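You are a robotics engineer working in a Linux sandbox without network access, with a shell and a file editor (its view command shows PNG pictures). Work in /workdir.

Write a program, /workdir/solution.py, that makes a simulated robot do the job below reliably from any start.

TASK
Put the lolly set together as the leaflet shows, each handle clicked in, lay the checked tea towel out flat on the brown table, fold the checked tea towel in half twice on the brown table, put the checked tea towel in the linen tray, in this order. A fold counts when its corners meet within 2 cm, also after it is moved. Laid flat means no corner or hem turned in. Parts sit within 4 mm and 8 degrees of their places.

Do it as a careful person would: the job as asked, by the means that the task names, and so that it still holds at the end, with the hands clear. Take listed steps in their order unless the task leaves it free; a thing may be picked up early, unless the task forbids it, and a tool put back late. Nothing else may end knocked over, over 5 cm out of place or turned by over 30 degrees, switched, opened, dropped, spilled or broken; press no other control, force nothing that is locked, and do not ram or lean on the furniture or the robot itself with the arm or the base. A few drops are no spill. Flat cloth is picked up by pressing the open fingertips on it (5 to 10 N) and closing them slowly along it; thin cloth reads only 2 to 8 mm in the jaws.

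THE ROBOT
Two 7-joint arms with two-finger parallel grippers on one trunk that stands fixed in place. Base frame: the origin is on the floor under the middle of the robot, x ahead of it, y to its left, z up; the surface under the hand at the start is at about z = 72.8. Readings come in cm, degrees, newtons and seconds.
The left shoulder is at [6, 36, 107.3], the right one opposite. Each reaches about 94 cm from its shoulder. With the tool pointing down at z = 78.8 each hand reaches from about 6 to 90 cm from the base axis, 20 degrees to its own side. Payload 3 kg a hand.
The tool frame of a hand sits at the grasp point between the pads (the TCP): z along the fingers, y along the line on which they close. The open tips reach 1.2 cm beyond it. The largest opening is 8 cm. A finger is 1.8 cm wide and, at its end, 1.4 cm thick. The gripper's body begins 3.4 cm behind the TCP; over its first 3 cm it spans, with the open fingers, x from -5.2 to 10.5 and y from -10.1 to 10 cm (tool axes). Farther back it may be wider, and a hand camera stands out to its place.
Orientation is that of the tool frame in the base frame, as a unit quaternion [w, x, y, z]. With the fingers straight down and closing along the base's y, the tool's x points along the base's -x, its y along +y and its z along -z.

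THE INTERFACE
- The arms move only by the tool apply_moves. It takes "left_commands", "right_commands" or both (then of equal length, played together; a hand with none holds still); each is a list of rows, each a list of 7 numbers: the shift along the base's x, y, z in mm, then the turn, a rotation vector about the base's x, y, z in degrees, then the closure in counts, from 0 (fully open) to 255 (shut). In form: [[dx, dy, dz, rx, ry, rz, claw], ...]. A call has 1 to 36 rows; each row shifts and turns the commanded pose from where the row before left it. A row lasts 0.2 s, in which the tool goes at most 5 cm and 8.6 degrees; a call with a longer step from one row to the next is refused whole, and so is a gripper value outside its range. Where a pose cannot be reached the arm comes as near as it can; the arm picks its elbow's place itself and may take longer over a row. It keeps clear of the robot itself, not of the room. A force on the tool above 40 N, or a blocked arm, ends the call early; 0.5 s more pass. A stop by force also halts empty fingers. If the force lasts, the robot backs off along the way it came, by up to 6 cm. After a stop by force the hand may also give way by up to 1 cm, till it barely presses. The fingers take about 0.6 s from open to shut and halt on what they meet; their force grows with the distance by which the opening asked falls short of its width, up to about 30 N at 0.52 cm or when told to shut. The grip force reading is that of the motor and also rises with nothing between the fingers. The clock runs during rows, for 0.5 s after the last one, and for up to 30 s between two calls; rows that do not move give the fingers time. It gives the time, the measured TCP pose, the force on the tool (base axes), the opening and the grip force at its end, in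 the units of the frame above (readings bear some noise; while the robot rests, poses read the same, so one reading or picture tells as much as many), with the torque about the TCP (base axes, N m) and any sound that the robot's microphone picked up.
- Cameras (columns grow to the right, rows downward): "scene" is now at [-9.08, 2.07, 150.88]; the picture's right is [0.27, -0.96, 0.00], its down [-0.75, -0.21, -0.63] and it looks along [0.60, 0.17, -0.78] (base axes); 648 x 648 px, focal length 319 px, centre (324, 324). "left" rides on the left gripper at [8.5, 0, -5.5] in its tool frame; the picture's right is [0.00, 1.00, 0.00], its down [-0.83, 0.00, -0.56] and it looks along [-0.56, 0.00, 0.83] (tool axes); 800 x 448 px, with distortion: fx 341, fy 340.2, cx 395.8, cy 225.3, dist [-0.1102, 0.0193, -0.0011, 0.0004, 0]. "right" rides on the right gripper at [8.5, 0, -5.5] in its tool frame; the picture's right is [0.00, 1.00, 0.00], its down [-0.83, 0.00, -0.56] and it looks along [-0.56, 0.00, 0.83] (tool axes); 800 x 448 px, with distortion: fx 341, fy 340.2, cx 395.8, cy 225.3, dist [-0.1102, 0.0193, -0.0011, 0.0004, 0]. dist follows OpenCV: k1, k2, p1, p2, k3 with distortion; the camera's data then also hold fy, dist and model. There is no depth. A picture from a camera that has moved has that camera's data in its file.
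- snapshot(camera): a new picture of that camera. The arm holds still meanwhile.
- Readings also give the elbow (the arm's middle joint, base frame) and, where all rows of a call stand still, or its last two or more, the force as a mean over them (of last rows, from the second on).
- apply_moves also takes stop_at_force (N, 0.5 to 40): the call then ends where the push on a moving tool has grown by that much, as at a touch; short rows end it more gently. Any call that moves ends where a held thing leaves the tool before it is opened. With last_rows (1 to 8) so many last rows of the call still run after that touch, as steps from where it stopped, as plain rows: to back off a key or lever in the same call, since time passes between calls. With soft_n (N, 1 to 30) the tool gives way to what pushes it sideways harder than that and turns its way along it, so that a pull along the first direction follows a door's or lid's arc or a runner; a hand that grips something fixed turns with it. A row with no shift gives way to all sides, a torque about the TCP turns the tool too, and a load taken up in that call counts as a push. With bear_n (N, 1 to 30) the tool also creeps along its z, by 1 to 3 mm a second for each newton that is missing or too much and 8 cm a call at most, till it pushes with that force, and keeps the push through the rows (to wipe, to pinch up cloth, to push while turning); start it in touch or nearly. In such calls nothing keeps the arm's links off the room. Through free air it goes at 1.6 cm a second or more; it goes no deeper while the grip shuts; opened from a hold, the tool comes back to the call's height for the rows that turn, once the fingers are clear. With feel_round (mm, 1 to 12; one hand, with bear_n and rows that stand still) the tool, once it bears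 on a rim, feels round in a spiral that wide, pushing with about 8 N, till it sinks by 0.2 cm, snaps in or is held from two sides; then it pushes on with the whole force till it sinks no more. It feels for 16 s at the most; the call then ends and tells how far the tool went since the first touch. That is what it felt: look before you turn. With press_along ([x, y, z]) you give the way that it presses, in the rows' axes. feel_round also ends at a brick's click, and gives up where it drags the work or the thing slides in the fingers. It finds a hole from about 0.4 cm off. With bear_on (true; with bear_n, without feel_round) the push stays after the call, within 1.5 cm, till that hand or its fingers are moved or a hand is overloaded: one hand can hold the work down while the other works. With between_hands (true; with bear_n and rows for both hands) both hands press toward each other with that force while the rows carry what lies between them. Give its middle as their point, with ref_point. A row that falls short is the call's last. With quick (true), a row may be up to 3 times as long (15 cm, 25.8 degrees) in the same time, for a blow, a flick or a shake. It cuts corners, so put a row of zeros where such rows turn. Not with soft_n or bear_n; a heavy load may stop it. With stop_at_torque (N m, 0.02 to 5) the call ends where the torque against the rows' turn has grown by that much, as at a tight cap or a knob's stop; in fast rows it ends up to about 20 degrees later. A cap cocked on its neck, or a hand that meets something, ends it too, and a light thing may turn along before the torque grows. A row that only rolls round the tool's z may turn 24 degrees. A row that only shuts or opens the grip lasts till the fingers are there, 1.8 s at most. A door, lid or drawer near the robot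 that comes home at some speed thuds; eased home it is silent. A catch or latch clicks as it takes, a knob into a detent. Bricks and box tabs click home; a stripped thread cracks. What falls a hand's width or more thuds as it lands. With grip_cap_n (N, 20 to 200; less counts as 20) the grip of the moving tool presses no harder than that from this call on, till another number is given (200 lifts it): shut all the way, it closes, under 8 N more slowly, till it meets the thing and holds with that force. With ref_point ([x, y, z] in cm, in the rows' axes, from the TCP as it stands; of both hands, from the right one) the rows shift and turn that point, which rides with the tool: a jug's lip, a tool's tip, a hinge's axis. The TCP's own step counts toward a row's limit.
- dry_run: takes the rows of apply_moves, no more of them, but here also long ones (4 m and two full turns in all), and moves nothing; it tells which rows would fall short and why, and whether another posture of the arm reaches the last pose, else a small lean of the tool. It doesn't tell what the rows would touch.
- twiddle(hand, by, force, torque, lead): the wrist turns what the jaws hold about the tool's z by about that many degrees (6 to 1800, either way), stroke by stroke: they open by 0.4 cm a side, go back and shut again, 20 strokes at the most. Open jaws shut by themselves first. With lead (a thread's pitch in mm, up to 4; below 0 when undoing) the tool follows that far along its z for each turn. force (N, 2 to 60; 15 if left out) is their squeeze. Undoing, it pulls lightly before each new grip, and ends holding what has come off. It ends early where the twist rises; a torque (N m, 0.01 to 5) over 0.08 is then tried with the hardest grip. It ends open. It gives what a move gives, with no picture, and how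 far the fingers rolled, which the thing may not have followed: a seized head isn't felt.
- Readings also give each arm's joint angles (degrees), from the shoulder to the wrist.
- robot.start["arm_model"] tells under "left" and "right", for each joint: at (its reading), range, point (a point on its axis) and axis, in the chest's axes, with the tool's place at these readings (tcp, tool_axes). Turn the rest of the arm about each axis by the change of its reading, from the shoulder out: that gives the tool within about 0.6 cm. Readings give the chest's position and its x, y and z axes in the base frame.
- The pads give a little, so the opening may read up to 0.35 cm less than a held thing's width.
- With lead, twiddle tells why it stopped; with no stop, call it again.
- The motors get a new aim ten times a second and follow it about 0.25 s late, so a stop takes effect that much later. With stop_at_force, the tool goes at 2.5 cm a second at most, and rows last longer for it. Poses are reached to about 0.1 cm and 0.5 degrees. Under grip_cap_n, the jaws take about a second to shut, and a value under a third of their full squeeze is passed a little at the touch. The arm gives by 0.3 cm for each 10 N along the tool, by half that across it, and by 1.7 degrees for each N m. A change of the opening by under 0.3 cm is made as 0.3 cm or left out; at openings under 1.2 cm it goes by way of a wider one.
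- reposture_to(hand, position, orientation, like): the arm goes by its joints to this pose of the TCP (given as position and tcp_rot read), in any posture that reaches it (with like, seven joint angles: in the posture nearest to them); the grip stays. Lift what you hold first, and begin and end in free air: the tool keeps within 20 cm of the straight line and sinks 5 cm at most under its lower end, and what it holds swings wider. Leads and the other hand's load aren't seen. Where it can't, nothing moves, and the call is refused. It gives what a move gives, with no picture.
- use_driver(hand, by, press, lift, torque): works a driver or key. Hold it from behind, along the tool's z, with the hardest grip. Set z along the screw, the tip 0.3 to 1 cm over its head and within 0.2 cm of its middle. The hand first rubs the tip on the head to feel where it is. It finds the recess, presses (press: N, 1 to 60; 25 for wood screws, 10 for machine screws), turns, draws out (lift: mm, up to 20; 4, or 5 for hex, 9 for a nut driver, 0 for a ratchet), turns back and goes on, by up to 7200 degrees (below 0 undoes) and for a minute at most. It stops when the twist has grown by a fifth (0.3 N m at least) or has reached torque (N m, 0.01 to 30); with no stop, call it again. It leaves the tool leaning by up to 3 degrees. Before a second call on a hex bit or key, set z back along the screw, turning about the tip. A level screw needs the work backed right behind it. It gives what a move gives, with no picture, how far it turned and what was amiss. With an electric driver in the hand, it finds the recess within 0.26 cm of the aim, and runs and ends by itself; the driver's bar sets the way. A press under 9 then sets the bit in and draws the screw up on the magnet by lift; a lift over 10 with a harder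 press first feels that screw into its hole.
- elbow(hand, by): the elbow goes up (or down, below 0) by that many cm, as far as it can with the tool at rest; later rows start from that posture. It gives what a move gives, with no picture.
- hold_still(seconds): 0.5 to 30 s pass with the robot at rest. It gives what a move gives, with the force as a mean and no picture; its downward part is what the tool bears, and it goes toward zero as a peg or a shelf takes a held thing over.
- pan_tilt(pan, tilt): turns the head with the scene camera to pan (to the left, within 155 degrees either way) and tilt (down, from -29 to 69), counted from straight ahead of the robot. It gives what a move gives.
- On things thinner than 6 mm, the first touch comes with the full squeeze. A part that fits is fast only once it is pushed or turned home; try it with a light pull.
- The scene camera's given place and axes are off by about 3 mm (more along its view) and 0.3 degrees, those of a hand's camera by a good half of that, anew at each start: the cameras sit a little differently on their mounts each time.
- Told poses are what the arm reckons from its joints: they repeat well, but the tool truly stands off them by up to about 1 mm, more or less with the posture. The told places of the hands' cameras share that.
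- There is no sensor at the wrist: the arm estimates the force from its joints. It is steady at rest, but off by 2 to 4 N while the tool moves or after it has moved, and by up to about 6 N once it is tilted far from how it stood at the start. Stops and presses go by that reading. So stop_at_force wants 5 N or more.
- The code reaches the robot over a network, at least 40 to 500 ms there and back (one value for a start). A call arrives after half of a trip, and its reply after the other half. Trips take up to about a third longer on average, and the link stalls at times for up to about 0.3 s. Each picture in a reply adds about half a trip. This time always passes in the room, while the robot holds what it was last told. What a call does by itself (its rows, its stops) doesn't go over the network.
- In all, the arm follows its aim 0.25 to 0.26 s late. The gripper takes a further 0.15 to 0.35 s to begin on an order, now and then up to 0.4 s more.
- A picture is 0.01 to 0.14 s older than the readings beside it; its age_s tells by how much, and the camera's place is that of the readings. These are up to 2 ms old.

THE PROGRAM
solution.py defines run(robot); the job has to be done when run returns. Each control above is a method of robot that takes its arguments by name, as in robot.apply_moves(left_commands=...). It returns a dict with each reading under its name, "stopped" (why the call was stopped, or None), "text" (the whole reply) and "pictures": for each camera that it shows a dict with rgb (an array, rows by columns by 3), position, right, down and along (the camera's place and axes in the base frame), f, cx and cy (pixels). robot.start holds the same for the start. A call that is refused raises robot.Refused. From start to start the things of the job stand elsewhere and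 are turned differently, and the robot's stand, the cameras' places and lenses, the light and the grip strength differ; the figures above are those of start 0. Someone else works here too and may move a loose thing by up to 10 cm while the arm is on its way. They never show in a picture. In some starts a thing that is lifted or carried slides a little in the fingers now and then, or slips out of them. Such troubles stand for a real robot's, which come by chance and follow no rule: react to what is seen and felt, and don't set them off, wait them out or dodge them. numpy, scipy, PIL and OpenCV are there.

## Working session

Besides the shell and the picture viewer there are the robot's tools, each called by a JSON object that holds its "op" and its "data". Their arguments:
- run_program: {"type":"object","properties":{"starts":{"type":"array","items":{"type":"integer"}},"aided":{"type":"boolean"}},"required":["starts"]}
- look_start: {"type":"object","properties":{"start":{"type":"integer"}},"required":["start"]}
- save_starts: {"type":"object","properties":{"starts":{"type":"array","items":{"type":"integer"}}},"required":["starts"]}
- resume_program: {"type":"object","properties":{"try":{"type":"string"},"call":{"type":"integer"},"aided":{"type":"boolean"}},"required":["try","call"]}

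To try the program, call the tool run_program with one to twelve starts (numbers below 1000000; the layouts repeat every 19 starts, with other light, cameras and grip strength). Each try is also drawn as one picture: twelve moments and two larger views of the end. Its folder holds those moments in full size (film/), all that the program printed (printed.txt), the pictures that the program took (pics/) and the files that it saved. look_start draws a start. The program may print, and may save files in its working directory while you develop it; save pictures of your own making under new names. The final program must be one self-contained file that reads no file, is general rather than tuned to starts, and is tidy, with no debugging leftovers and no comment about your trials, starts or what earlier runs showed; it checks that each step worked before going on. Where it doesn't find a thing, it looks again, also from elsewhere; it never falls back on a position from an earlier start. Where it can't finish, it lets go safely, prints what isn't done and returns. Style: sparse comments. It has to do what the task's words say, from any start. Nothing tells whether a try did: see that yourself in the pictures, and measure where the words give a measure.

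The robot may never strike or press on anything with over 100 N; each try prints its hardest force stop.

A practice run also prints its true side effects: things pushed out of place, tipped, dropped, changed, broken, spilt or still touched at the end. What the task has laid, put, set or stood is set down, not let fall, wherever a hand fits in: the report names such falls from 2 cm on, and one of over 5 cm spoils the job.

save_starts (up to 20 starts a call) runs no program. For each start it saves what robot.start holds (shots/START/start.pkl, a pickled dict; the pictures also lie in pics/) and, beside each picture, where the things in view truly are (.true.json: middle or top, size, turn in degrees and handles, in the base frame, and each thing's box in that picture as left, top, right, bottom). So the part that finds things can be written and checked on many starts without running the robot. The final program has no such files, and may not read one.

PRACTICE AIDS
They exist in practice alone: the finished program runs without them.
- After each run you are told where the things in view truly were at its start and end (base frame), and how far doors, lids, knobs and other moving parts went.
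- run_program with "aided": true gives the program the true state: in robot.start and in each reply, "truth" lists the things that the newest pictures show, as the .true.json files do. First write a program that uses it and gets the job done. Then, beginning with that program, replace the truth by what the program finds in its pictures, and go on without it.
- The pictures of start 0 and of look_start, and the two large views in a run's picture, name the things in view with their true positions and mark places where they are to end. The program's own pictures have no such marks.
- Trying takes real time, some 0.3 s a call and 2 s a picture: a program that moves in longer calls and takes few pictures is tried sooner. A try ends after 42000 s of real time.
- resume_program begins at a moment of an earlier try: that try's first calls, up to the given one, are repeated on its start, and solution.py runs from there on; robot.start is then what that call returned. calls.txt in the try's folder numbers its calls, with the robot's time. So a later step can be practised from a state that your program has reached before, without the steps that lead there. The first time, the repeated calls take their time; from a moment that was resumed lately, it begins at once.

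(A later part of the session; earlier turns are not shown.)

View /workdir/dev/a.png

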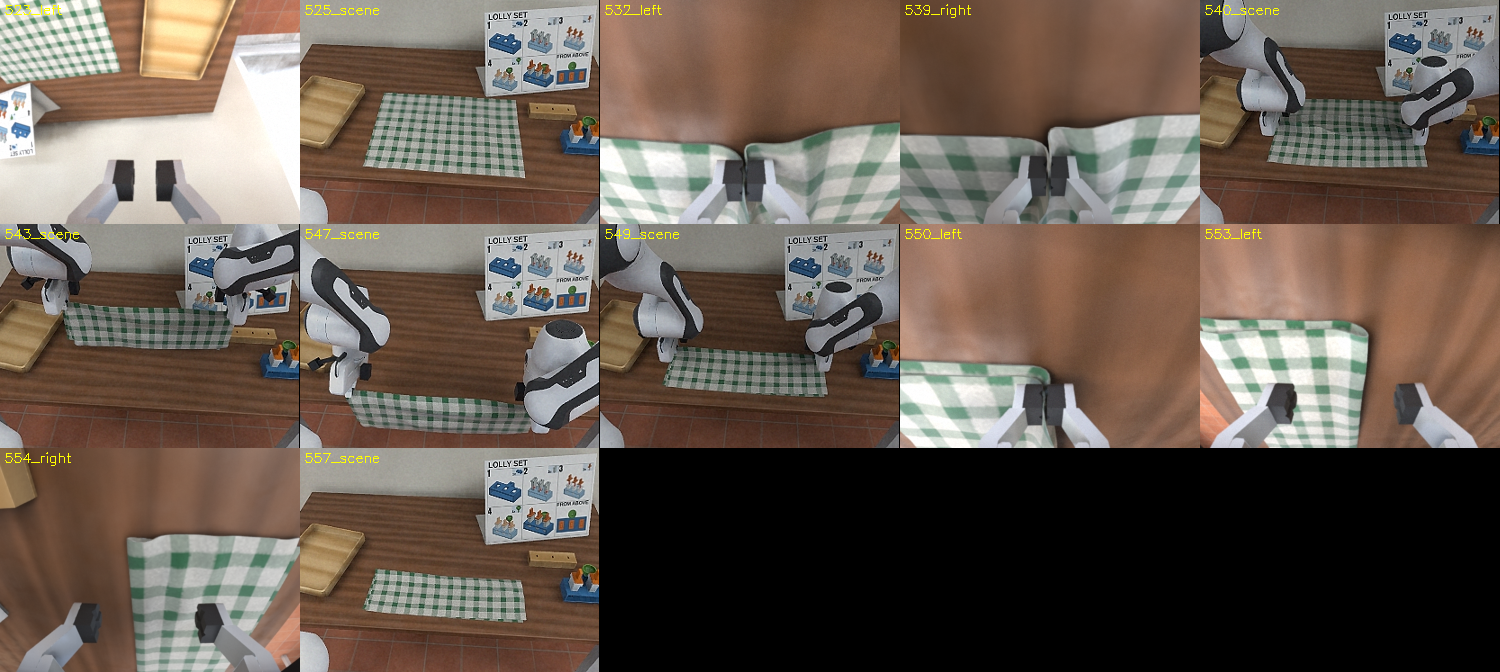

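```bash
cd /workdir; ls; ls src dev; wc -l src/*; cat src/00_core.py src/01_dev.py src/05_rig.py
```

```text
dev
pics
runs
shots
solution.py
src
start0
dev:
a.png
b.png
build.sh
col.pkl
ctx.py
e.py
ed.py
fake.py
hm.py
l.sh
lay.pkl
lib.py
m1.py
m10.py
m11.py
m12.py
m13.py
m14.py
m15.py
m16.py
m17.py
m18.py
m2.py
m3.py
m4.py
m5.py
m6.py
m7.py
m8.py
m9.py
mont.py
par.sh
tools.py
v.py
w1.py
w2.py
w3.py
w4.py
x1.py
x10.py
x2.py
x3.py
x4.py
x5.py
x6.py
x7.py
x8.py
x9.py
xe.py
xt.py
z.py
zh.sh
zz.sh

src:
00_core.py
01_dev.py
05_rig.py
10_vision.py
12_models.py
14_fit.py
16_world.py
18_room.py
20_grasps.py
22_lolly.py
30_cloth.py
32_towel.py
34_fold.py
36_stow.py
90_run.py
95_dev.py
   272 src/00_core.py
    37 src/01_dev.py
   137 src/05_rig.py
   169 src/10_vision.py
    77 src/12_models.py
    90 src/14_fit.py
   208 src/16_world.py
   290 src/18_room.py
    85 src/20_grasps.py
   438 src/22_lolly.py
    96 src/30_cloth.py
   251 src/32_towel.py
    76 src/34_fold.py
    89 src/36_stow.py
    13 src/90_run.py
     7 src/95_dev.py
  2335 total
"""Assembles the lolly set, then spreads the tea towel, folds it twice and lays it in the tray.

Lengths are in cm and angles in degrees; poses are 4x4 matrices in the base frame.
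"""
import itertools

import cv2
import numpy as np
from scipy import ndimage, optimize
from scipy.spatial import ConvexHull, cKDTree
from scipy.spatial.transform import Rotation

HANDS = ("left", "right")
OTHER = {"left": "right", "right": "left"}
SIDE = {"left": 1.0, "right": -1.0}
X, Y, Z = np.eye(3)
OPEN = 8.0
TIP = 1.2
ARM_RADIUS = 7.0


class Failure(Exception):
    """A step did not work."""


# ---------------------------------------------------------------- geometry

def unit(v):
    v = np.asarray(v, float)
    return v / np.maximum(np.linalg.norm(v, axis=-1, keepdims=True), 1e-12)


def norm(v):
    return np.linalg.norm(v, axis=-1)


def heading(degrees):
    return np.array([np.cos(np.radians(degrees)), np.sin(np.radians(degrees)), 0.0])


def bearing(v):
    return float(np.degrees(np.arctan2(v[1], v[0])))


def wrap(degrees, period=360.0):
    return (degrees + period / 2) % period - period / 2


def angle_between(a, b):
    return float(np.degrees(np.arccos(np.clip(unit(a) @ unit(b), -1, 1))))


def at_height(p, z):
    return np.array([p[0], p[1], z], float)


def rot(axis, degrees):
    return cv2.Rodrigues(unit(axis) * np.radians(degrees))[0]


def rotvec(R):
    return Rotation.from_matrix(R).as_rotvec(degrees=True)


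def frame(p=(0, 0, 0), R=None):
    T = np.eye(4)
    T[:3, 3] = p
    if R is not None:
        T[:3, :3] = R
    return T


def inverse(T):
    return frame(-T[:3, :3].T @ T[:3, 3], T[:3, :3].T)


def apply(T, points):
    return np.asarray(points, float) @ T[:3, :3].T + T[:3, 3]


def shifted(T, by):
    return frame(T[:3, 3] + by, T[:3, :3])


def backed(T, by):
    return shifted(T, -by * T[:3, 2])


def twist(v):
    """Small motion from three shifts and a rotation vector."""
    return frame(v[:3], cv2.Rodrigues(np.radians(np.asarray(v[3:6], float)))[0])


def aim(p, along, x_side):
    """Frame at p whose z points along `along`, with its x toward `x_side`."""
    z = unit(along)
    y = unit(np.cross(z, x_side))
    return frame(p, np.column_stack([np.cross(y, z), y, z]))


def down(p, yaw=0.0, lean=0.0):
    """Tool pointing down with its camera at the back of `yaw`; `lean` swings the tips forward."""
    ahead = heading(yaw)
    c, s = np.cos(np.radians(lean)), np.sin(np.radians(lean))
    return aim(p, s * ahead - c * Z, -c * ahead - s * Z)


def gap(A, B):
    return float(norm(A[:3, 3] - B[:3, 3])), float(norm(rotvec(A[:3, :3] @ B[:3, :3].T)))


def blend(A, B, share):
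    turn = rotvec(B[:3, :3] @ A[:3, :3].T) * share
    return frame(A[:3, 3] + share * (B[:3, 3] - A[:3, 3]), cv2.Rodrigues(np.radians(turn))[0] @ A[:3, :3])


# ---------------------------------------------------------------- pictures

class Picture:
    def __init__(self, data, camera):
        self.rgb = np.ascontiguousarray(data["rgb"])
        self.camera, self.tool, self.opening = camera, None, OPEN
        self.told = aim(data["position"], data["along"], data["right"])
        self.pose = self.told
        self.focal = np.array([data["f"], data.get("fy", data["f"])], float)
        self.centre = np.array([data["cx"], data["cy"]], float) - 0.5
        self.dist = np.array(data.get("dist", np.zeros(5)), float)
        self.height, self.width = self.rgb.shape[:2]
        self.cache = {}

    @property
    def eye(self):
        return self.pose[:3, 3]

    def _distort(self, n):
        k1, k2, p1, p2, _ = self.dist
        x, y = n[..., 0], n[..., 1]
        r2 = np.minimum(x * x + y * y, 4.0)
        gain = 1 + k1 * r2 + k2 * r2 * r2
        return np.stack([x * gain + 2 * p1 * x * y + p2 * (r2 + 2 * x * x),
                         y * gain + p1 * (r2 + 2 * y * y) + 2 * p2 * x * y], -1)

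    def depth(self, points):
        return (np.asarray(points, float) - self.eye) @ self.pose[:3, 2]

    def project(self, points):
        local = (np.asarray(points, float) - self.eye) @ self.pose[:3, :3]
        flat = np.clip(local[..., :2] / np.maximum(local[..., 2:], 1e-3), -12, 12)
        return self._distort(flat) * self.focal + self.centre

    def rays(self, pixels):
        seen = (np.asarray(pixels, float) - self.centre) / self.focal
        n = seen.copy()
        for _ in range(12 if self.dist.any() else 0):
            n += seen - self._distort(n)
        return unit(np.concatenate([n, np.ones_like(n[..., :1])], -1) @ self.pose[:3, :3].T)

    def on_plane(self, pixels, point, normal=Z):
        rays = self.rays(pixels)
        return self.eye + rays * (((point - self.eye) @ normal) / (rays @ normal))[..., None]

    def on_level(self, pixels, z):
        return self.on_plane(pixels, z * Z)

    def inside(self, pixels, margin=0):
        u, v = pixels[..., 0], pixels[..., 1]
        return (u >= margin) & (v >= margin) & (u <= self.width - 1 - margin) & (v <= self.height - 1 - margin)


def sample(image, pixels, mode=cv2.INTER_LINEAR):
    pixels = np.asarray(pixels, np.float32)
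    grid = pixels if pixels.ndim == 3 else pixels.reshape(1, -1, 2)
    return cv2.remap(image, grid, None, mode).reshape(pixels.shape[:-1] + image.shape[2:])


def triangulate(eyes, rays):
    """The point nearest to all rays, and its greatest distance from one."""
    across = [np.eye(3) - np.outer(r, r) for r in rays]
    point = np.linalg.lstsq(sum(across), sum(a @ e for a, e in zip(across, eyes)), rcond=None)[0]
    return point, max(norm(a @ (point - e)) for a, e in zip(across, eyes))


# ---------------------------------------------------------------- arms

class Arm:
    """Kinematics of one arm, for choosing poses and postures that it reaches with ease."""

    def __init__(self, start, hand):
        model = start["arm_model"][hand]
        chest = frame(start["chest position"], np.array(start["chest axes"]).T)
        self.zero = np.array(model["at"], float)
        self.low, self.high = np.array(model["range"], float).T
        self.points = apply(chest, model["point"])
        self.axes = unit(np.array(model["axis"]) @ chest[:3, :3].T)
        self.tool = read_pose(start, hand)
        self.shoulder = self.points[0]
        self.rest = self.zero * [0, 0, 0, 1, 0, 1, 0]
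        self.skews = np.array([np.cross(np.eye(3), a) for a in self.axes])

    def forward(self, joints):
        turns = np.radians(np.atleast_2d(joints) - self.zero)
        R, p = np.tile(np.eye(3), (len(turns), 1, 1)), np.zeros((len(turns), 3))
        points, axes = [], []
        for turn, point, axis, K in zip(turns.T[..., None, None], self.points, self.axes, self.skews):
            points.append(R @ point + p)
            axes.append(R @ axis)
            R = R @ (np.eye(3) + np.sin(turn) * K + (1 - np.cos(turn)) * (K @ K))
            p = points[-1] - R @ point
        return R @ self.tool[:3, 3] + p, R @ self.tool[:3, :3], np.stack(points, 1), np.stack(axes, 1)

    def tool_at(self, joints):
        p, R, _, _ = self.forward(joints)
        return frame(p[0], R[0])

    def balls(self, joints):
        """Centres of balls of ARM_RADIUS that cover the arm down to the wrist."""
        _, tool, points, axes = self.forward(joints)
        shoulder, elbow, wrist, flange = (points[:, k] for k in (1, 3, 5, 6))
        lines = ((shoulder, elbow, 4), (elbow, wrist, 6), (wrist - 3 * axes[:, 5], wrist + 3 * axes[:, 5], 2),
                 (flange - 12 * tool[..., 2], flange - 8 * tool[..., 2], 2))
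        return np.concatenate([np.linspace(a, b, n, axis=1) for a, b, n in lines], 1)

    def span(self, points):
        return norm((points - self.shoulder)[..., :2])

    def roll_room(self, joints):
        return min(joints[6] - self.low[6], self.high[6] - joints[6])

    def path(self, first, last, start, goal, shares):
        """Poses from `start` to `goal` while the joints turn evenly from `first` to `last`."""
        poses = [frame(p, R) for p, R in zip(*self.forward(first + shares[:, None] * (last - first))[:2])]
        errors = inverse(poses[0]) @ start, inverse(poses[-1]) @ goal
        return [pose @ blend(*errors, share) for pose, share in zip(poses, shares)]

    def solve(self, poses, seed=None, rounds=40):
        """Joint angles for each pose and their distance from the limits (below 0: out of reach)."""
        poses = np.asarray(poses).reshape(-1, 4, 4)
        if seed is None:
            q = np.tile(self.rest, (len(poses), 1))
            out = poses[:, :3, 3] - self.shoulder
            q[:, 0] = np.degrees(np.arctan2(out[:, 1], out[:, 0])) * np.sign(self.axes[0, 2])
            _, R, _, axes = self.forward(q)
            quat = Rotation.from_matrix(poses[:, :3, :3] @ R.transpose(0, 2, 1)).as_quat()
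            roll = 2 * np.degrees(np.arctan2((quat[:, :3] * axes[:, 6]).sum(1), quat[:, 3]))
            middle = (self.low[6] + self.high[6]) / 2
            q[:, 6] = middle + wrap(roll - middle)
        else:
            q = np.broadcast_to(seed, (len(poses), 7)).astype(float)
        for k in range(rounds + 1):
            p, R, points, axes = self.forward(q)
            turn = Rotation.from_matrix(poses[:, :3, :3] @ R.transpose(0, 2, 1)).as_rotvec()
            error = np.hstack([(poses[:, :3, 3] - p) / 40, turn])
            if k == rounds:
                break
            J = np.concatenate([np.cross(axes, p[:, None] - points) / 40, axes], 2).transpose(0, 2, 1)
            ease = (self.rest - q) * [0, 0, 0.3, 0, 0.03, 0, 0]
            ease += 0.5 * (np.maximum(self.low + 25 - q, 0) - np.maximum(q - self.high + 25, 0))
            ease = np.radians(ease)[..., None] * (k < rounds - 6)
            step = ease + J.transpose(0, 2, 1) @ np.linalg.solve(
                J @ J.transpose(0, 2, 1) + 0.002 * np.eye(6), error[..., None] - J @ ease)
            step = np.degrees(step[..., 0])
            q = np.clip(q + step / np.maximum(np.abs(step).max(1, keepdims=True) / 20, 1), self.low, self.high)
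        slack = np.minimum(q - self.low, self.high - q)
        slack[:, 3] = np.minimum(slack[:, 3], q[:, 3] - 30)
        return q, np.where(norm(error) < 0.004, slack.min(1), -1.0 - 100 * norm(error))


def read_pose(reply, hand):
    w, x, y, z = reply[hand + "_tcp_rot"]
    return frame(reply[hand + "_position"], Rotation.from_quat([x, y, z, w]).as_matrix())


import time, pickle  #D
np.set_printoptions(precision=2, suppress=True, linewidth=220)  #D
T0, CALLS, LOGFILE = time.time(), [0, 0.0], [None]  #D
def log(*a):  #D
    print(f"[{CALLS[0]} {CALLS[1]:.0f}s {time.time() - T0:.0f}r]", *(np.round(x, 2) if isinstance(x, float) or isinstance(x, tuple) and all(isinstance(y, float) for y in x) else x for x in a), file=LOGFILE[0], flush=True)  #D
PICS = [0]  #D
def note(kind, **k):  #D
    pickle.dump(dict(k, kind=kind, pic=PICS[0], call=CALLS[0]), open("notes.pkl", "ab"))  #D
def extra(rig):  #D
    return " | ".join(l for l in rig.state["text"].split("\n") if not l.startswith(("left_", "right_", "chest", "head", "clock")) and "joints allow" not in l)  #D
class Spy:  #D
    def __init__(self, robot):  #D
        self.robot, self.start, self.Refused, self.truth = robot, robot.start, robot.Refused, []  #D
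        LOGFILE[0] = open("log.txt", "w")  #D
    def __getattr__(self, name):  #D
        def call(**k):  #D
            CALLS[0] += 1  #D
            r = getattr(self.robot, name)(**k)  #D
            CALLS[1] = r.get("clock", CALLS[1]) or CALLS[1]  #D
            if name == "snapshot":  #D
                PICS[0] += 1  #D
                self.truth = r.get("truth") or []  #D
            return r  #D
        return call  #D
def dump(room, name, **more):  #D
    t = lambda x: None if x is None else (x.shape.name, x.pose)  #D
    pickle.dump(dict({k: t(getattr(room, k)) for k in ("table", "tray", "leaflet", "stand", "block")}, loose=[t(x) for x in room.loose], seated={k: t(x) for k, x in room.seated.items()}, heap=room.heap, errors=room.rig.mount_errors, mounts=room.rig.mounts, start={k: v for k, v in room.rig.robot.start.items() if k not in ('pictures', 'text', 'truth')}, **more), open(name, "wb"))  #D
def tell(rig, text, camera=None):  #D
    camera and rig.look(camera)  #D
    t = [t for t in rig.robot.truth if t["name"] == "checked tea towel"]  #D
    log(text, *(("| true", " ".join("%.1f,%.1f,%.1f" % tuple(c) for c in t[0]["own_corners"]), t[0]["lies_open"]) if t else ()))  #D
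    return np.array(t[0]["own_corners"]) if t else None  #D
def true(S, tag, cam="scene"):  #D
    cam and S.rig.look(cam); t = [t for t in S.rig.robot.truth if t["name"] == "checked tea towel"]  #D
    c = np.array(t[0]["own_corners"]) if t else np.zeros((0, 3))  #D
    log(tag, " ".join("%.1f,%.1f,%.1f" % tuple(p) for p in apply(inverse(S.site), c)), t and t[0]["lies_open"], "tcp", *(np.round(apply(inverse(S.site), backed(S.rig.pose(h), -TIP)[:3, 3]), 1) for h in HANDS if h in S.held))  #D
    return np.array([at_height(p, S.room.z) for p in c])  #D
class Rig:
    """The robot, driven by absolute poses."""

    def __init__(self, robot):
        self.robot = robot
        self.state = robot.start
        self.arms = {h: Arm(robot.start, h) for h in HANDS}
        self.asked = {h: OPEN for h in HANDS}
        self.mounts = {h: inverse(self.pose(h)) @ self.shoot(h).told for h in HANDS}
        self.mount_errors = {h: np.eye(4) for h in HANDS}

    def pose(self, hand):
        return read_pose(self.state, hand)

    def place(self, hand):
        return np.array(self.state[hand + "_position"], float)

    def opening(self, hand):
        return float(self.state[hand + "_gripper_width"])

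    def force(self, hand):
        return np.array(self.state[hand + "_wrist_force"], float)

    def heard(self, *sounds):
        return any(line.startswith("heard") and sound in line for line in self.state["text"].splitlines() for sound in sounds)

    def joints(self, hand):
        return np.array(self.state[hand + "_joint angles"], float)

    def shoot(self, camera):
        return Picture(self.robot.snapshot(camera=camera)["pictures"][camera], camera)

    def look(self, camera):
        picture = self.shoot(camera)
        if camera in HANDS:
            picture.tool, picture.opening = picture.told @ inverse(self.mounts[camera]), self.opening(camera)
            picture.pose = picture.told @ self.mount_errors[camera]
        return picture

    def row(self, hand, shift=(0, 0, 0), turn=(0, 0, 0)):
        claw = float(np.clip(255 * (1 - self.asked[hand] / OPEN), 0, 255))
        return [*(10.0 * float(s) for s in shift), *map(float, turn), claw]

    def send(self, rows, **options):
        self.state = self.robot.apply_moves(**{h + "_commands": r for h, r in rows.items()}, **options)
        return self.state["stopped"]

    def play(self, tracks, **options):
        """Runs through one pose a row for each hand; returns why it stopped early, or None."""
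        count = len(next(iter(tracks.values())))
        for first in range(0, count, 36):
            rows = {}
            for hand, track in tracks.items():
                now, rows[hand] = self.pose(hand), []
                for goal in track[first:first + 36]:
                    shift, turn = goal[:3, 3] - now[:3, 3], rotvec(goal[:3, :3] @ now[:3, :3].T)
                    share = 1 / max(1, norm(shift) / 4.95, norm(turn) / 8.55)
                    rows[hand].append(self.row(hand, shift * share, turn * share))
                    now = blend(now, goal, share)
            stopped = self.send(rows, **options)
            if stopped:
                return stopped
        return None

    def move_both(self, goals, speed=4.0, turn=8.0, settle=1, smooth=1, **options):
        """Straight moves through each hand's list of poses, in step with each other, averaged over `smooth` rows."""
        ways = {h: [self.pose(h)] + (g if isinstance(g, list) else [g]) for h, g in goals.items()}
        tracks = {h: [] for h in ways}
        for leg in range(len(next(iter(ways.values()))) - 1):
            spans = np.array([gap(way[leg], way[leg + 1]) for way in ways.values()])
            count = max(1, int(np.ceil((spans / [speed, turn]).max())))
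            for hand, way in ways.items():
                tracks[hand] += [blend(way[leg], way[leg + 1], (k + 1) / count) for k in range(count)]
        for hand, way in ways.items():
            track = np.array(way[:1] * (smooth - 1) + tracks[hand] + way[-1:] * (settle + smooth - 1))
            tracks[hand] = [frame(track[k - smooth:k, :3, 3].mean(0), track[k - 1, :3, :3]) for k in range(smooth, len(track) + 1)]
        return self.play(tracks, **options)

    def move(self, hand, goal, **options):
        return self.move_both({hand: goal}, **options)

    def probe(self, hand, goal, speed, force):
        """Moves toward the goal until something stops the hand twice at one place; tells whether it did."""
        for _ in range(6):
            before = self.place(hand)
            if not self.move(hand, goal, speed=speed, stop_at_force=force):
                return False
            if norm(self.place(hand) - before) < 0.15:
                break
            speed = min(speed, 0.16)
        return True

    def swing(self, ways, speed):
        """Follows each hand's poses, slowly where it sinks near the table, and ends in the posture of its last joints."""
        steps = np.array([[(*gap(a, b), (a[2, 3] - b[2, 3]) * (b[2, 3] < TABLE_HEIGHT + 16)) for a, b in zip(poses, poses[1:])]
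                          for poses, _ in ways.values()])
        rows = np.concatenate([[0], np.cumsum((steps / [speed, 8.2, 1.5]).max((0, 2)) + 1e-6)])
        marks = np.interp(np.linspace(0, rows[-1], int(rows[-1]) + 2)[1:-1], rows, np.arange(len(rows)))
        stopped = self.play({h: [blend(*poses[int(m):int(m) + 2], m % 1) for m in marks] + [poses[-1]] * 2
                             for h, (poses, _) in ways.items()})
        for hand, (poses, joints) in ways.items():
            drift = np.diff(self.arms[hand].balls([self.joints(hand), joints[-1]]), axis=0)[0]
            if not stopped and (norm(drift).max() > 9 or not self.is_at(hand, poses[-1])):
                if self.place(hand)[2] > TABLE_HEIGHT + 20:
                    self.reposture(hand, poses[-1], joints[-1])
                elif drift[3, 2] > 1:
                    self.state = self.robot.elbow(hand=hand, by=float(drift[3, 2]))
                    log("  elbow", hand, drift[3], np.diff(self.arms[hand].balls([self.joints(hand), joints[-1]]), axis=0)[0][3], gap(self.pose(hand), poses[-1]))  #D
        return stopped

    def is_at(self, hand, goal, within=0.5):
        shift, turn = gap(self.pose(hand), goal)
        return shift < within and turn < 6 * within

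    def reposture(self, hand, goal, joints):
        x, y, z, w = Rotation.from_matrix(goal[:3, :3]).as_quat().tolist()
        try:
            self.state = self.robot.reposture_to(hand=hand, position=goal[:3, 3].tolist(),
                                                 orientation=[w, x, y, z], like=joints.tolist())
        except self.robot.Refused:
            if not self.is_at(hand, goal):
                raise Failure(f"the {hand} arm finds no way to its goal") from None

    def grip(self, hands, width, wait=1, **options):
        hands = [hands] if isinstance(hands, str) else list(hands)
        for hand in hands:
            self.asked[hand] = width
        self.send({h: [self.row(h)] * (1 + wait) for h in hands}, **options)
        return self.opening(hands[0])

    def rest(self, seconds=0.5):
        self.state = self.robot.hold_still(seconds=seconds)

    def turn_head(self, pan, tilt):
        self.state = self.robot.pan_tilt(pan=float(pan), tilt=float(tilt))
```

```bash
cd /workdir; cat src/30_cloth.py src/32_towel.py
```

```text
# ---------------------------------------------------------------- seeing the towel

class Corner:
    def __init__(self, tip, inward, angle):
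        self.tip, self.inward, self.angle = tip, inward, angle


class Outline:
    """The towel's rim as a picture shows it on the table, anticlockwise in even steps."""

    STEP = 0.25

    def __init__(self, room, picture, height=0.2):
        self.plan = plan = Plan(room.table.pose, (-1, 66), (-62, 62), 0.2)
        points = plan.points + height * Z
        pixels = picture.project(points)
        seen = picture.inside(pixels, 2) & (picture.depth(points) > 0)
        seen &= sample(room.hidden(picture).astype(np.uint8), pixels, cv2.INTER_NEAREST) == 0
        stripes = sample(colour_map(picture, "check"), pixels)
        cloth = morph(seen & (np.maximum(sample(colour_map(picture, "cloth"), pixels), stripes) > 0.5), cv2.MORPH_OPEN, 1)
        self.mask = ndimage.binary_fill_holes(largest(cloth, stripes + 0.01))
        self.area = float(self.mask.sum() * plan.cell ** 2)
        if self.area < 2 or self.area > 60 and stripes[self.mask].mean() < 0.02:
            raise Failure("the towel is not to be seen")
        self.shade = np.log(sample(picture.rgb[..., 0], pixels) + 8.0, dtype=np.float32)
        self.hems = plan.points[cloth & morph(morph(seen & ~cloth, cv2.MORPH_OPEN, 5), cv2.MORPH_DILATE, 1)]
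        rim = cv2.findContours(self.mask.astype(np.uint8), cv2.RETR_EXTERNAL, cv2.CHAIN_APPROX_NONE)[0][0][::-1, 0]
        rim = ndimage.gaussian_filter1d(rim.astype(float), 1.0, axis=0, mode="wrap")
        way = np.concatenate([[0], np.cumsum(norm(np.diff(rim, axis=0)))]) * plan.cell
        rim = np.column_stack([np.interp(np.arange(0, way[-1], self.STEP), way, c) for c in rim.T])
        self.points = plan.place(rim)
        self.sure = sample(ndimage.binary_erosion(seen, iterations=3).astype(np.uint8), rim, cv2.INTER_NEAREST) > 0

    def covers(self, points):
        return sample(self.mask.astype(np.uint8), self.plan.cells(points), cv2.INTER_NEAREST) > 0

    def corners(self, blunt=130):
        """The tips of the rim, with the way into the cloth and the angle between the edges."""
        reach = int(5 / self.STEP)
        ahead, behind = (unit(sum(np.roll(self.points, -side * k, 0) - self.points for k in range(2, reach, 2)))
                         for side in (1, -1))
        angles = np.degrees(np.arctan2(np.cross(ahead, behind)[:, 2], (ahead * behind).sum(1))) % 360
        tips = (angles == ndimage.minimum_filter1d(angles, reach, mode="wrap")) & (angles < blunt)
        tips &= ndimage.minimum_filter1d(self.sure, reach + 1, mode="wrap")
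        return [Corner(self.points[k], rot(Z, angles[k] / 2) @ ahead[k], angles[k]) for k in np.flatnonzero(tips)]

    def weave(self, spot, radius):
        """The direction of the stripes round a spot, as a bearing between -45 and 45."""
        near = (norm(self.plan.points - spot) < radius) & morph(self.mask, cv2.MORPH_ERODE, 4)
        rows, columns = (ndimage.gaussian_filter(self.shade, 1.3, order)[near] for order in ((1, 0), (0, 1)))
        slopes = columns + 1j * rows
        return wrap(np.degrees(np.angle((slopes ** 4 / (np.abs(slopes) ** 2 + 1e-9)).sum())) / 4 + bearing(self.plan.origin[:3, 0]), 90)

    def sheet(self):
        """Frame and size of the least rectangle round the towel, and how far the rim stays behind it at the most."""
        middle, turn, length, width = rectangle(self.points)
        pose = frame(middle, rot(Z, wrap(turn - 90, 180)))
        corners = apply(pose, np.sign(CORNERS) * [width / 2, length / 2, 0])
        sides = np.linspace(corners, np.roll(corners, -1, 0), 40, axis=1)
        return pose, length, width, cKDTree(self.points).query(sides)[0]

    def corner_like(self, tip, inward, within):
        """The corner that best matches the expected one."""
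        near = [c for c in self.corners(150) if norm(c.tip - tip) < within and angle_between(c.inward, inward) < 75]
        if not near:
            raise Failure("a corner of the towel is not where it should be")
        return min(near, key=lambda c: (c.tip - tip) @ inward + 0.5 * norm(c.tip - tip) + max(c.angle - 95, 0) / 15)

    def square(self, tip, inward):
        """Where the hems of a corner meet when they are drawn straight on, whatever becomes of the tip itself."""
        local = (self.hems - tip) @ np.column_stack([inward, np.cross(Z, inward), Z])
        local = local[(np.abs(norm(local) - 8.5) < 4) & (local[:, 0] > 0)]
        sides, fits = [local[side * local[:, 1] > 1] for side in (1, -1)], []
        if min(map(len, sides)) < 8:
            return tip
        for turn in range(-24, 25, 2):
            normals = np.array([heading(turn - 45), heading(turn + 45)])
            offsets = [np.median(side @ normal) for side, normal in zip(sides, normals)]
            misfit = sum(np.minimum(np.abs(s @ n - o), 0.5).mean() for s, n, o in zip(sides, normals, offsets))
            fits.append((misfit, (np.array(offsets) - 0.1) @ normals))
        misfit, meeting = min(fits, key=lambda f: f[0])
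        log("   square", meeting[:2], round(misfit, 2), *map(len, sides))  #D
        return tip + rot(Z, bearing(inward)) @ meeting * (norm(meeting) < 3.5)

    def reach(self, tip, inward):
        """How far the cloth sticks out beyond a point near one of its corners."""
        return float(np.max((tip - self.hems[norm(self.hems - tip) < 4]) @ inward, initial=-4))

    def span(self, corner, depth):
        """Middle and width of the cloth across a corner, as far in as fingers at that depth reach."""
        across, steps = np.cross(Z, corner.inward), np.arange(-4, 4.01, 0.2)
        lines = corner.tip + np.linspace(0, depth + 0.9, 8)[:, None, None] * corner.inward + steps[:, None] * across
        covered = np.append(steps[self.covers(lines).any(0)], 0.0)
        return corner.tip + depth * corner.inward + across * (covered.min() + covered.max()) / 2, np.ptp(covered)


# ---------------------------------------------------------------- handling the towel

class Towel:
    """Moves of the hands on the towel, about a clear site on the table."""

    TURNS, ROLL_ROOM = (0, 180), 80

    def __init__(self, room):
        self.room, self.rig = room, room.rig
        self.site = room.towel_site()[0]
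        self.edge = -(inverse(room.table.pose) @ self.site)[0, 3]
        self.centre = float(np.clip(-self.site[1, 3], -8, 8))
        self.held = {}

    def at(self, ahead, left, height=0.0):
        return apply(self.site, [ahead, left, height])

    def way(self, ahead, left):
        return self.site[:3, :3] @ unit([ahead, left, 0])

    def overview(self):
        self.room.park()
        self.rig.turn_head(bearing(self.at(9, 0)), 50)
        picture = self.rig.look("scene")
        self.room.heap = find_heap(picture, self.room.table)
        return Outline(self.room, picture)

    def close_view(self, hand, target, yaw, distance=24):
        pictures = self.room.look_at(hand, target + 0.2 * distance * heading(yaw), distance, [yaw], lean=-18)
        if not pictures:
            raise Failure(f"the {hand} camera cannot be brought over the towel")
        return Outline(self.room, pictures[0])

    def pinch_plan(self, hand, spot, ridge, width):
        """Cost, pose and joints for fingers that stand on the table on both sides of a spot."""
        room, rig, options = self.room, self.rig, []
        for turn, lean in itertools.product(self.TURNS, (0, 12, -12, 24, -24, 35, -35)):
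            tool = backed(down(spot, bearing(ridge) + turn, lean), TIP)
            options.append((abs(lean) / 40, shifted(tool, (room.z - fingers(tool, width)[0].lowest) * Z)))
        joints, slack = rig.arms[hand].solve([tool for _, tool in options])
        slack = np.minimum(slack, rig.arms[hand].solve([shifted(tool, 6 * Z) for _, tool in options], joints)[1])
        points, best = room.obstacles(), (np.inf, None, None)
        for (cost, tool), q, spare in zip(options, joints, slack):
            cost += max(20 - spare, 0) / 20 + max(self.ROLL_ROOM - rig.arms[hand].roll_room(q), 0) / 50 if spare > 4 else np.inf
            if cost < best[0]:
                free = min(clearance(hand_parts(tool, width), points), room.arm_room(hand, q, points),
                           room.room_between({hand: q, OTHER[hand]: rig.joints(OTHER[hand])}) - 1)
                best = min(best, (cost + tightness(free, 1.0), tool, q), key=lambda plan: plan[0])
        return best

    def pinch(self, hand, spot, ridge, width):
        room, rig = self.room, self.rig
        _, tool, joints = self.pinch_plan(hand, spot, ridge, width)
        if tool is None:
            raise Failure(f"the {hand} hand cannot get at the towel")
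        rig.asked[hand] = width
        room.travel({hand: shifted(tool, 5 * Z)}, {hand: joints})
        rig.move(hand, shifted(tool, 0.8 * Z), speed=0.5, settle=0, stop_at_force=7)
        rig.probe(hand, shifted(tool, -0.6 * Z), 0.16, 6)
        touched = rig.place(hand)[2] - tool[2, 3]  #D
        rows = [rig.row(hand)] * 2
        for rig.asked[hand] in np.linspace(width, 0, int(width / 0.5) + 2):
            rows.append(rig.row(hand))
        if rig.send({hand: rows + rows[-1:] * 2}, bear_n=5, press_along=[0, 0, -1]):
            log("   SPIKE", rig.state["stopped"][:80], len(rows))  #D
            rig.grip(hand, 0.0)
        rig.move(hand, shifted(rig.pose(hand), 0.8 * Z))
        log("pinch", hand, spot, round(width, 1), "touch", round(touched, 2), "lean", round(angle_between(tool[:3, 2], -Z)), rig.opening(hand), rig.state[hand + "_finger_force"])  #D
        self.held[hand] = 180.0 * (tool[:3, 0] @ ridge > 0)
        self.check_holds()

    def take_corner(self, hand, tip, inward, within=5.0, depths=(1.6, 2.0, 2.6)):
        for depth in depths:
            _, tool, _ = self.pinch_plan(hand, tip + depth * inward, inward, 6.0)
            outline = self.close_view(hand, tip, bearing(inward if tool is None else -tool[:3, 0]), 18 + within)
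            corner = outline.corner_like(tip, inward, within)
            tell(self.rig, f"corner {corner.tip} {bearing(corner.inward):.0f} angle {corner.angle:.0f} expected {tip}")  #D
            spot, width = outline.span(corner, depth)
            try:
                self.pinch(hand, spot, corner.inward, min(width + 1.2, OPEN))
                return corner
            except Failure:
                tip, inward = corner.tip, corner.inward
                self.room.go({hand: self.room.raised(self.rig.pose(hand), 7)})
        raise Failure(f"the {hand} hand gets no hold of the towel")

    def check_holds(self):
        lost = [hand for hand in self.held if self.rig.opening(hand) < 0.06]
        for hand in lost:
            del self.held[hand]
        if lost:
            raise Failure(f"the towel is not in the {lost[0]} hand")

    def poses(self, hand, way):
        """Tool poses for points of the fingertips, each given with the way that the pinched ridge is to point."""
        joints, poses = self.rig.joints(hand), []
        for point, ridge, *lean in way:
            pose, joints = self.room.ease(hand, down(point, bearing(ridge) + self.held[hand]), joints, *lean)
            poses.append(pose)
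        return poses

    def carry(self, ways, speed=3.0, smooth=6, **options):
        goals = {hand: self.poses(hand, way) for hand, way in ways.items()}
        stopped = self.rig.move_both(goals, speed=speed, smooth=smooth, **options)
        self.check_holds()
        if not (stopped and options):
            self.room.check(stopped, {})
            self.room.go({hand: poses[-1] for hand, poses in goals.items() if not self.rig.is_at(hand, poses[-1])})

    def release(self, hands, width=6.0):
        self.rig.grip(hands, width, wait=3)
        for hand in list(hands):
            self.held.pop(hand, None)
        self.room.go({hand: shifted(backed(self.rig.pose(hand), 2), 4 * Z) for hand in hands}, speed=1.5)

    def pat(self, hand, spot, width=1.3, floor=0.0):
        """Presses the crease of a pinch out, from where the hand hovers."""
        rig = self.rig
        rig.asked[hand] = width
        tool = shifted(rig.pose(hand), at_height(spot - self.tips(hand), self.room.z + floor - min(f.lowest for f in fingers(rig.pose(hand), width))))
        rig.move(hand, shifted(tool, 3.5 * Z), speed=1.5, settle=2)
        rig.move(hand, shifted(tool, 1.5 * Z), speed=0.5, settle=0)
        rig.probe(hand, shifted(tool, -0.4 * Z), 0.2, 7)
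        rig.move(hand, shifted(tool, 5 * Z), speed=1.5)

    def flatten(self, hand, tip, inward):
        _, tool, joints = self.pinch_plan(hand, tip + 2 * inward, inward, 4.0)
        if tool is not None:
            self.room.travel({hand: shifted(tool, 5 * Z)}, {hand: joints})
            for depth, width in ((4.0, 3.6), (2.0, 1.3)):
                self.pat(hand, tip + depth * inward, width)
                true(self, "flattened", hand)  #D

    def tips(self, hand):
        return backed(self.rig.pose(hand), -TIP)[:3, 3]


class Spreading(Towel):
    """Lets gravity find the corners, then lays the towel down by one long edge."""

    def spread(self):
        for relays in itertools.count():
            outline = self.overview()
            pose, length, width, dents = outline.sheet()
            tell(self.rig, f"SHEET {outline.area / 1750:.2f} {length:.1f} {width:.1f} corners {dents[:, 0]} hems {dents[:, 4:-4].max(1)} at {apply(inverse(self.site), pose[:3, 3])} {gap(pose, self.site)[1]:.0f}")  #D
            if min(length - LONG, width - SHORT) > -1.5 and dents.max() < 1.8 and outline.area > 0.93 * LONG * SHORT:
                return pose
            if relays == 4:
                raise Failure("the towel does not come to lie flat")
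            if relays:  #D
                return  #D
            self.unfold(outline)

    def near_edge(self, outline):
        """The left and the right corner of a long edge that lies toward the robot, or None."""
        for left, right in itertools.permutations(outline.corners(118), 2):
            across = left.tip - right.tip
            ahead = unit(np.cross(across, Z))
            if (-6 < norm(across) - LONG < 2 and angle_between(across, self.way(0, 1)) < 35
                    and angle_between(left.inward, ahead - unit(across)) < 25 and angle_between(right.inward, ahead + unit(across)) < 25):
                return left, right
        return None

    def unfold(self, outline):
        hand = self.take_any(outline)
        for _ in range(7):
            length = self.take_lowest(hand)
            hand = OTHER[hand]
            for _ in range(2 * (length > DIAGONAL - 8)):
                if self.stretch() < DIAGONAL - 7:
                    break
                top, corner = self.show_flap()
                if corner:
                    self.release([top])
                    self.take_corner(top, corner.tip, corner.inward)
                    return self.lay_down()
        raise Failure("the towel does not come open")

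    def take_any(self, outline):
        plans = [(self.pinch_plan(hand, c.tip + 2 * c.inward, c.inward, OPEN)[0] + abs(c.angle - 80) / 60, hand, c)
                 for c in outline.corners(150) for hand in HANDS]
        _, hand, corner = min(plans, key=lambda plan: plan[0])
        self.take_corner(hand, corner.tip, corner.inward, 7.0)
        return hand

    def take_lowest(self, hand):
        """Hangs the towel from one hand, trails its lowest corner on the table and takes that with the other.

        Returns how long the towel hung down.
        """
        other, side = OTHER[hand], SIDE[hand]
        inward = self.way(0, -side)
        if other in self.held:
            self.carry({h: [(self.at(0, self.centre + 14 * SIDE[h], 20 if h == hand else 10), self.way(0, -SIDE[h]))] for h in HANDS})
            self.release([other])
        self.room.park([other])
        feet = [self.at(0, self.centre + side * left) for left in range(-14, 12, 2)]
        foot = next((f for f in feet if self.rig.arms[hand].span(f) < 80), feet[-1])
        self.carry({hand: [(at_height(self.rig.place(hand), self.room.z + 36), inward), (foot + (DIAGONAL + 3) * Z, inward)]})
        length = self.hanging_length(hand)
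        tell(self.rig, f"hang {length:.1f} {self.rig.place(hand)}")  #D
        self.carry({hand: [(foot - way * inward + max(length + height, 14) * Z, inward)
                           for way, height in ((0, 1), (28, -13), (42, -24))]}, speed=2.2)
        rim = Outline(self.room, self.rig.look("scene")).points
        self.take_corner(other, rim[np.argmax(rim @ inward)], -inward, 8.0)
        return length

    def hanging_length(self, hand):
        picture, top = self.rig.look("scene"), self.rig.place(hand)
        try:
            rim = Outline(self.room, picture).points
        except Failure:
            return DIAGONAL / 2
        heights = picture.on_plane(picture.project(rim), top, unit(at_height(top - picture.eye, 0)))[:, 2]
        return float(np.clip(top[2] - TIP - heights.min(), DIAGONAL / 2, DIAGONAL - 1))

    def diagonal(self, *stops):
        return {h: [(self.at(ahead, self.centre / 2 + SIDE[h] * half, height), self.way(0, -SIDE[h])) for ahead, half, height in stops]
                for h in HANDS}

    def stretch(self):
        """Pulls the towel taut between the hands; returns their distance."""
        self.carry(self.diagonal((0, 19, 28), (13, 21, 37)))
        self.carry(self.diagonal((13, DIAGONAL / 2 - 2.5, 35)), stop_at_force=9)
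        log("stretch", norm(self.rig.place("left") - self.rig.place("right")), self.rig.force("left"), self.rig.force("right"), self.rig.state["stopped"])  #D
        return norm(self.rig.place("left") - self.rig.place("right"))

    def show_flap(self):
        """Trails the free corners of the diagonally held towel on the table; returns the upper one and the hand next to it."""
        self.carry(self.diagonal((11, 27, 29), (-1, 27, 23), (self.edge + 5, 27, 9), (self.edge + 4, 25, 5)), speed=2.0)
        outline = Outline(self.room, self.rig.look("scene"))
        slant = wrap(outline.weave(self.at(self.edge + 13, self.centre / 2), 5) - bearing(self.way(1, 0)), 90)
        top = "left" if slant < 0 else "right"
        tell(self.rig, f"flaps {slant:.0f} " + " ".join(f"{apply(inverse(self.site), c.tip)[:2] - [self.edge, self.centre / 2]}{c.angle:.0f}" for c in outline.corners()))  #D
        expected = self.at(self.edge + 29, self.centre / 2 + 10.5 * SIDE[top])
        return top, next((c for c in outline.corners(110) if norm(c.tip - expected) < 9 and c.angle > 70
                          and angle_between(c.inward, self.way(-1, 0)) < 45), None)

    def long_edge(self, toward, *stops):
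        return {h: [(self.at(ahead, SIDE[h] * (LONG / 2 - slack), height), self.way(-toward, -SIDE[h])) for ahead, slack, height in stops]
                for h in HANDS}

    def lay_down(self):
        """Draws the towel, held by a long edge, over the table's rim onto the site."""
        self.carry(self.long_edge(1, (-3, 5, 28), (self.edge + 3, 3.5, SHORT + 4)))
        self.carry(self.long_edge(1, (self.edge + 3, 1.6, SHORT + 3)), stop_at_force=9)
        self.carry(self.long_edge(1, (self.edge - 5, 1.6, SHORT + 3), (self.edge - 5, 1.6, SHORT - 8)), speed=1.5)
        tell(self.rig, f"sheet {self.rig.force('left')} {self.rig.force('right')}", "scene")  #D
        self.carry(self.long_edge(1, (11, 1.6, 5), (SHORT / 2 - 1.2, 1.6, 0.6)), speed=2.0, smooth=4)
        self.release(HANDS)
```

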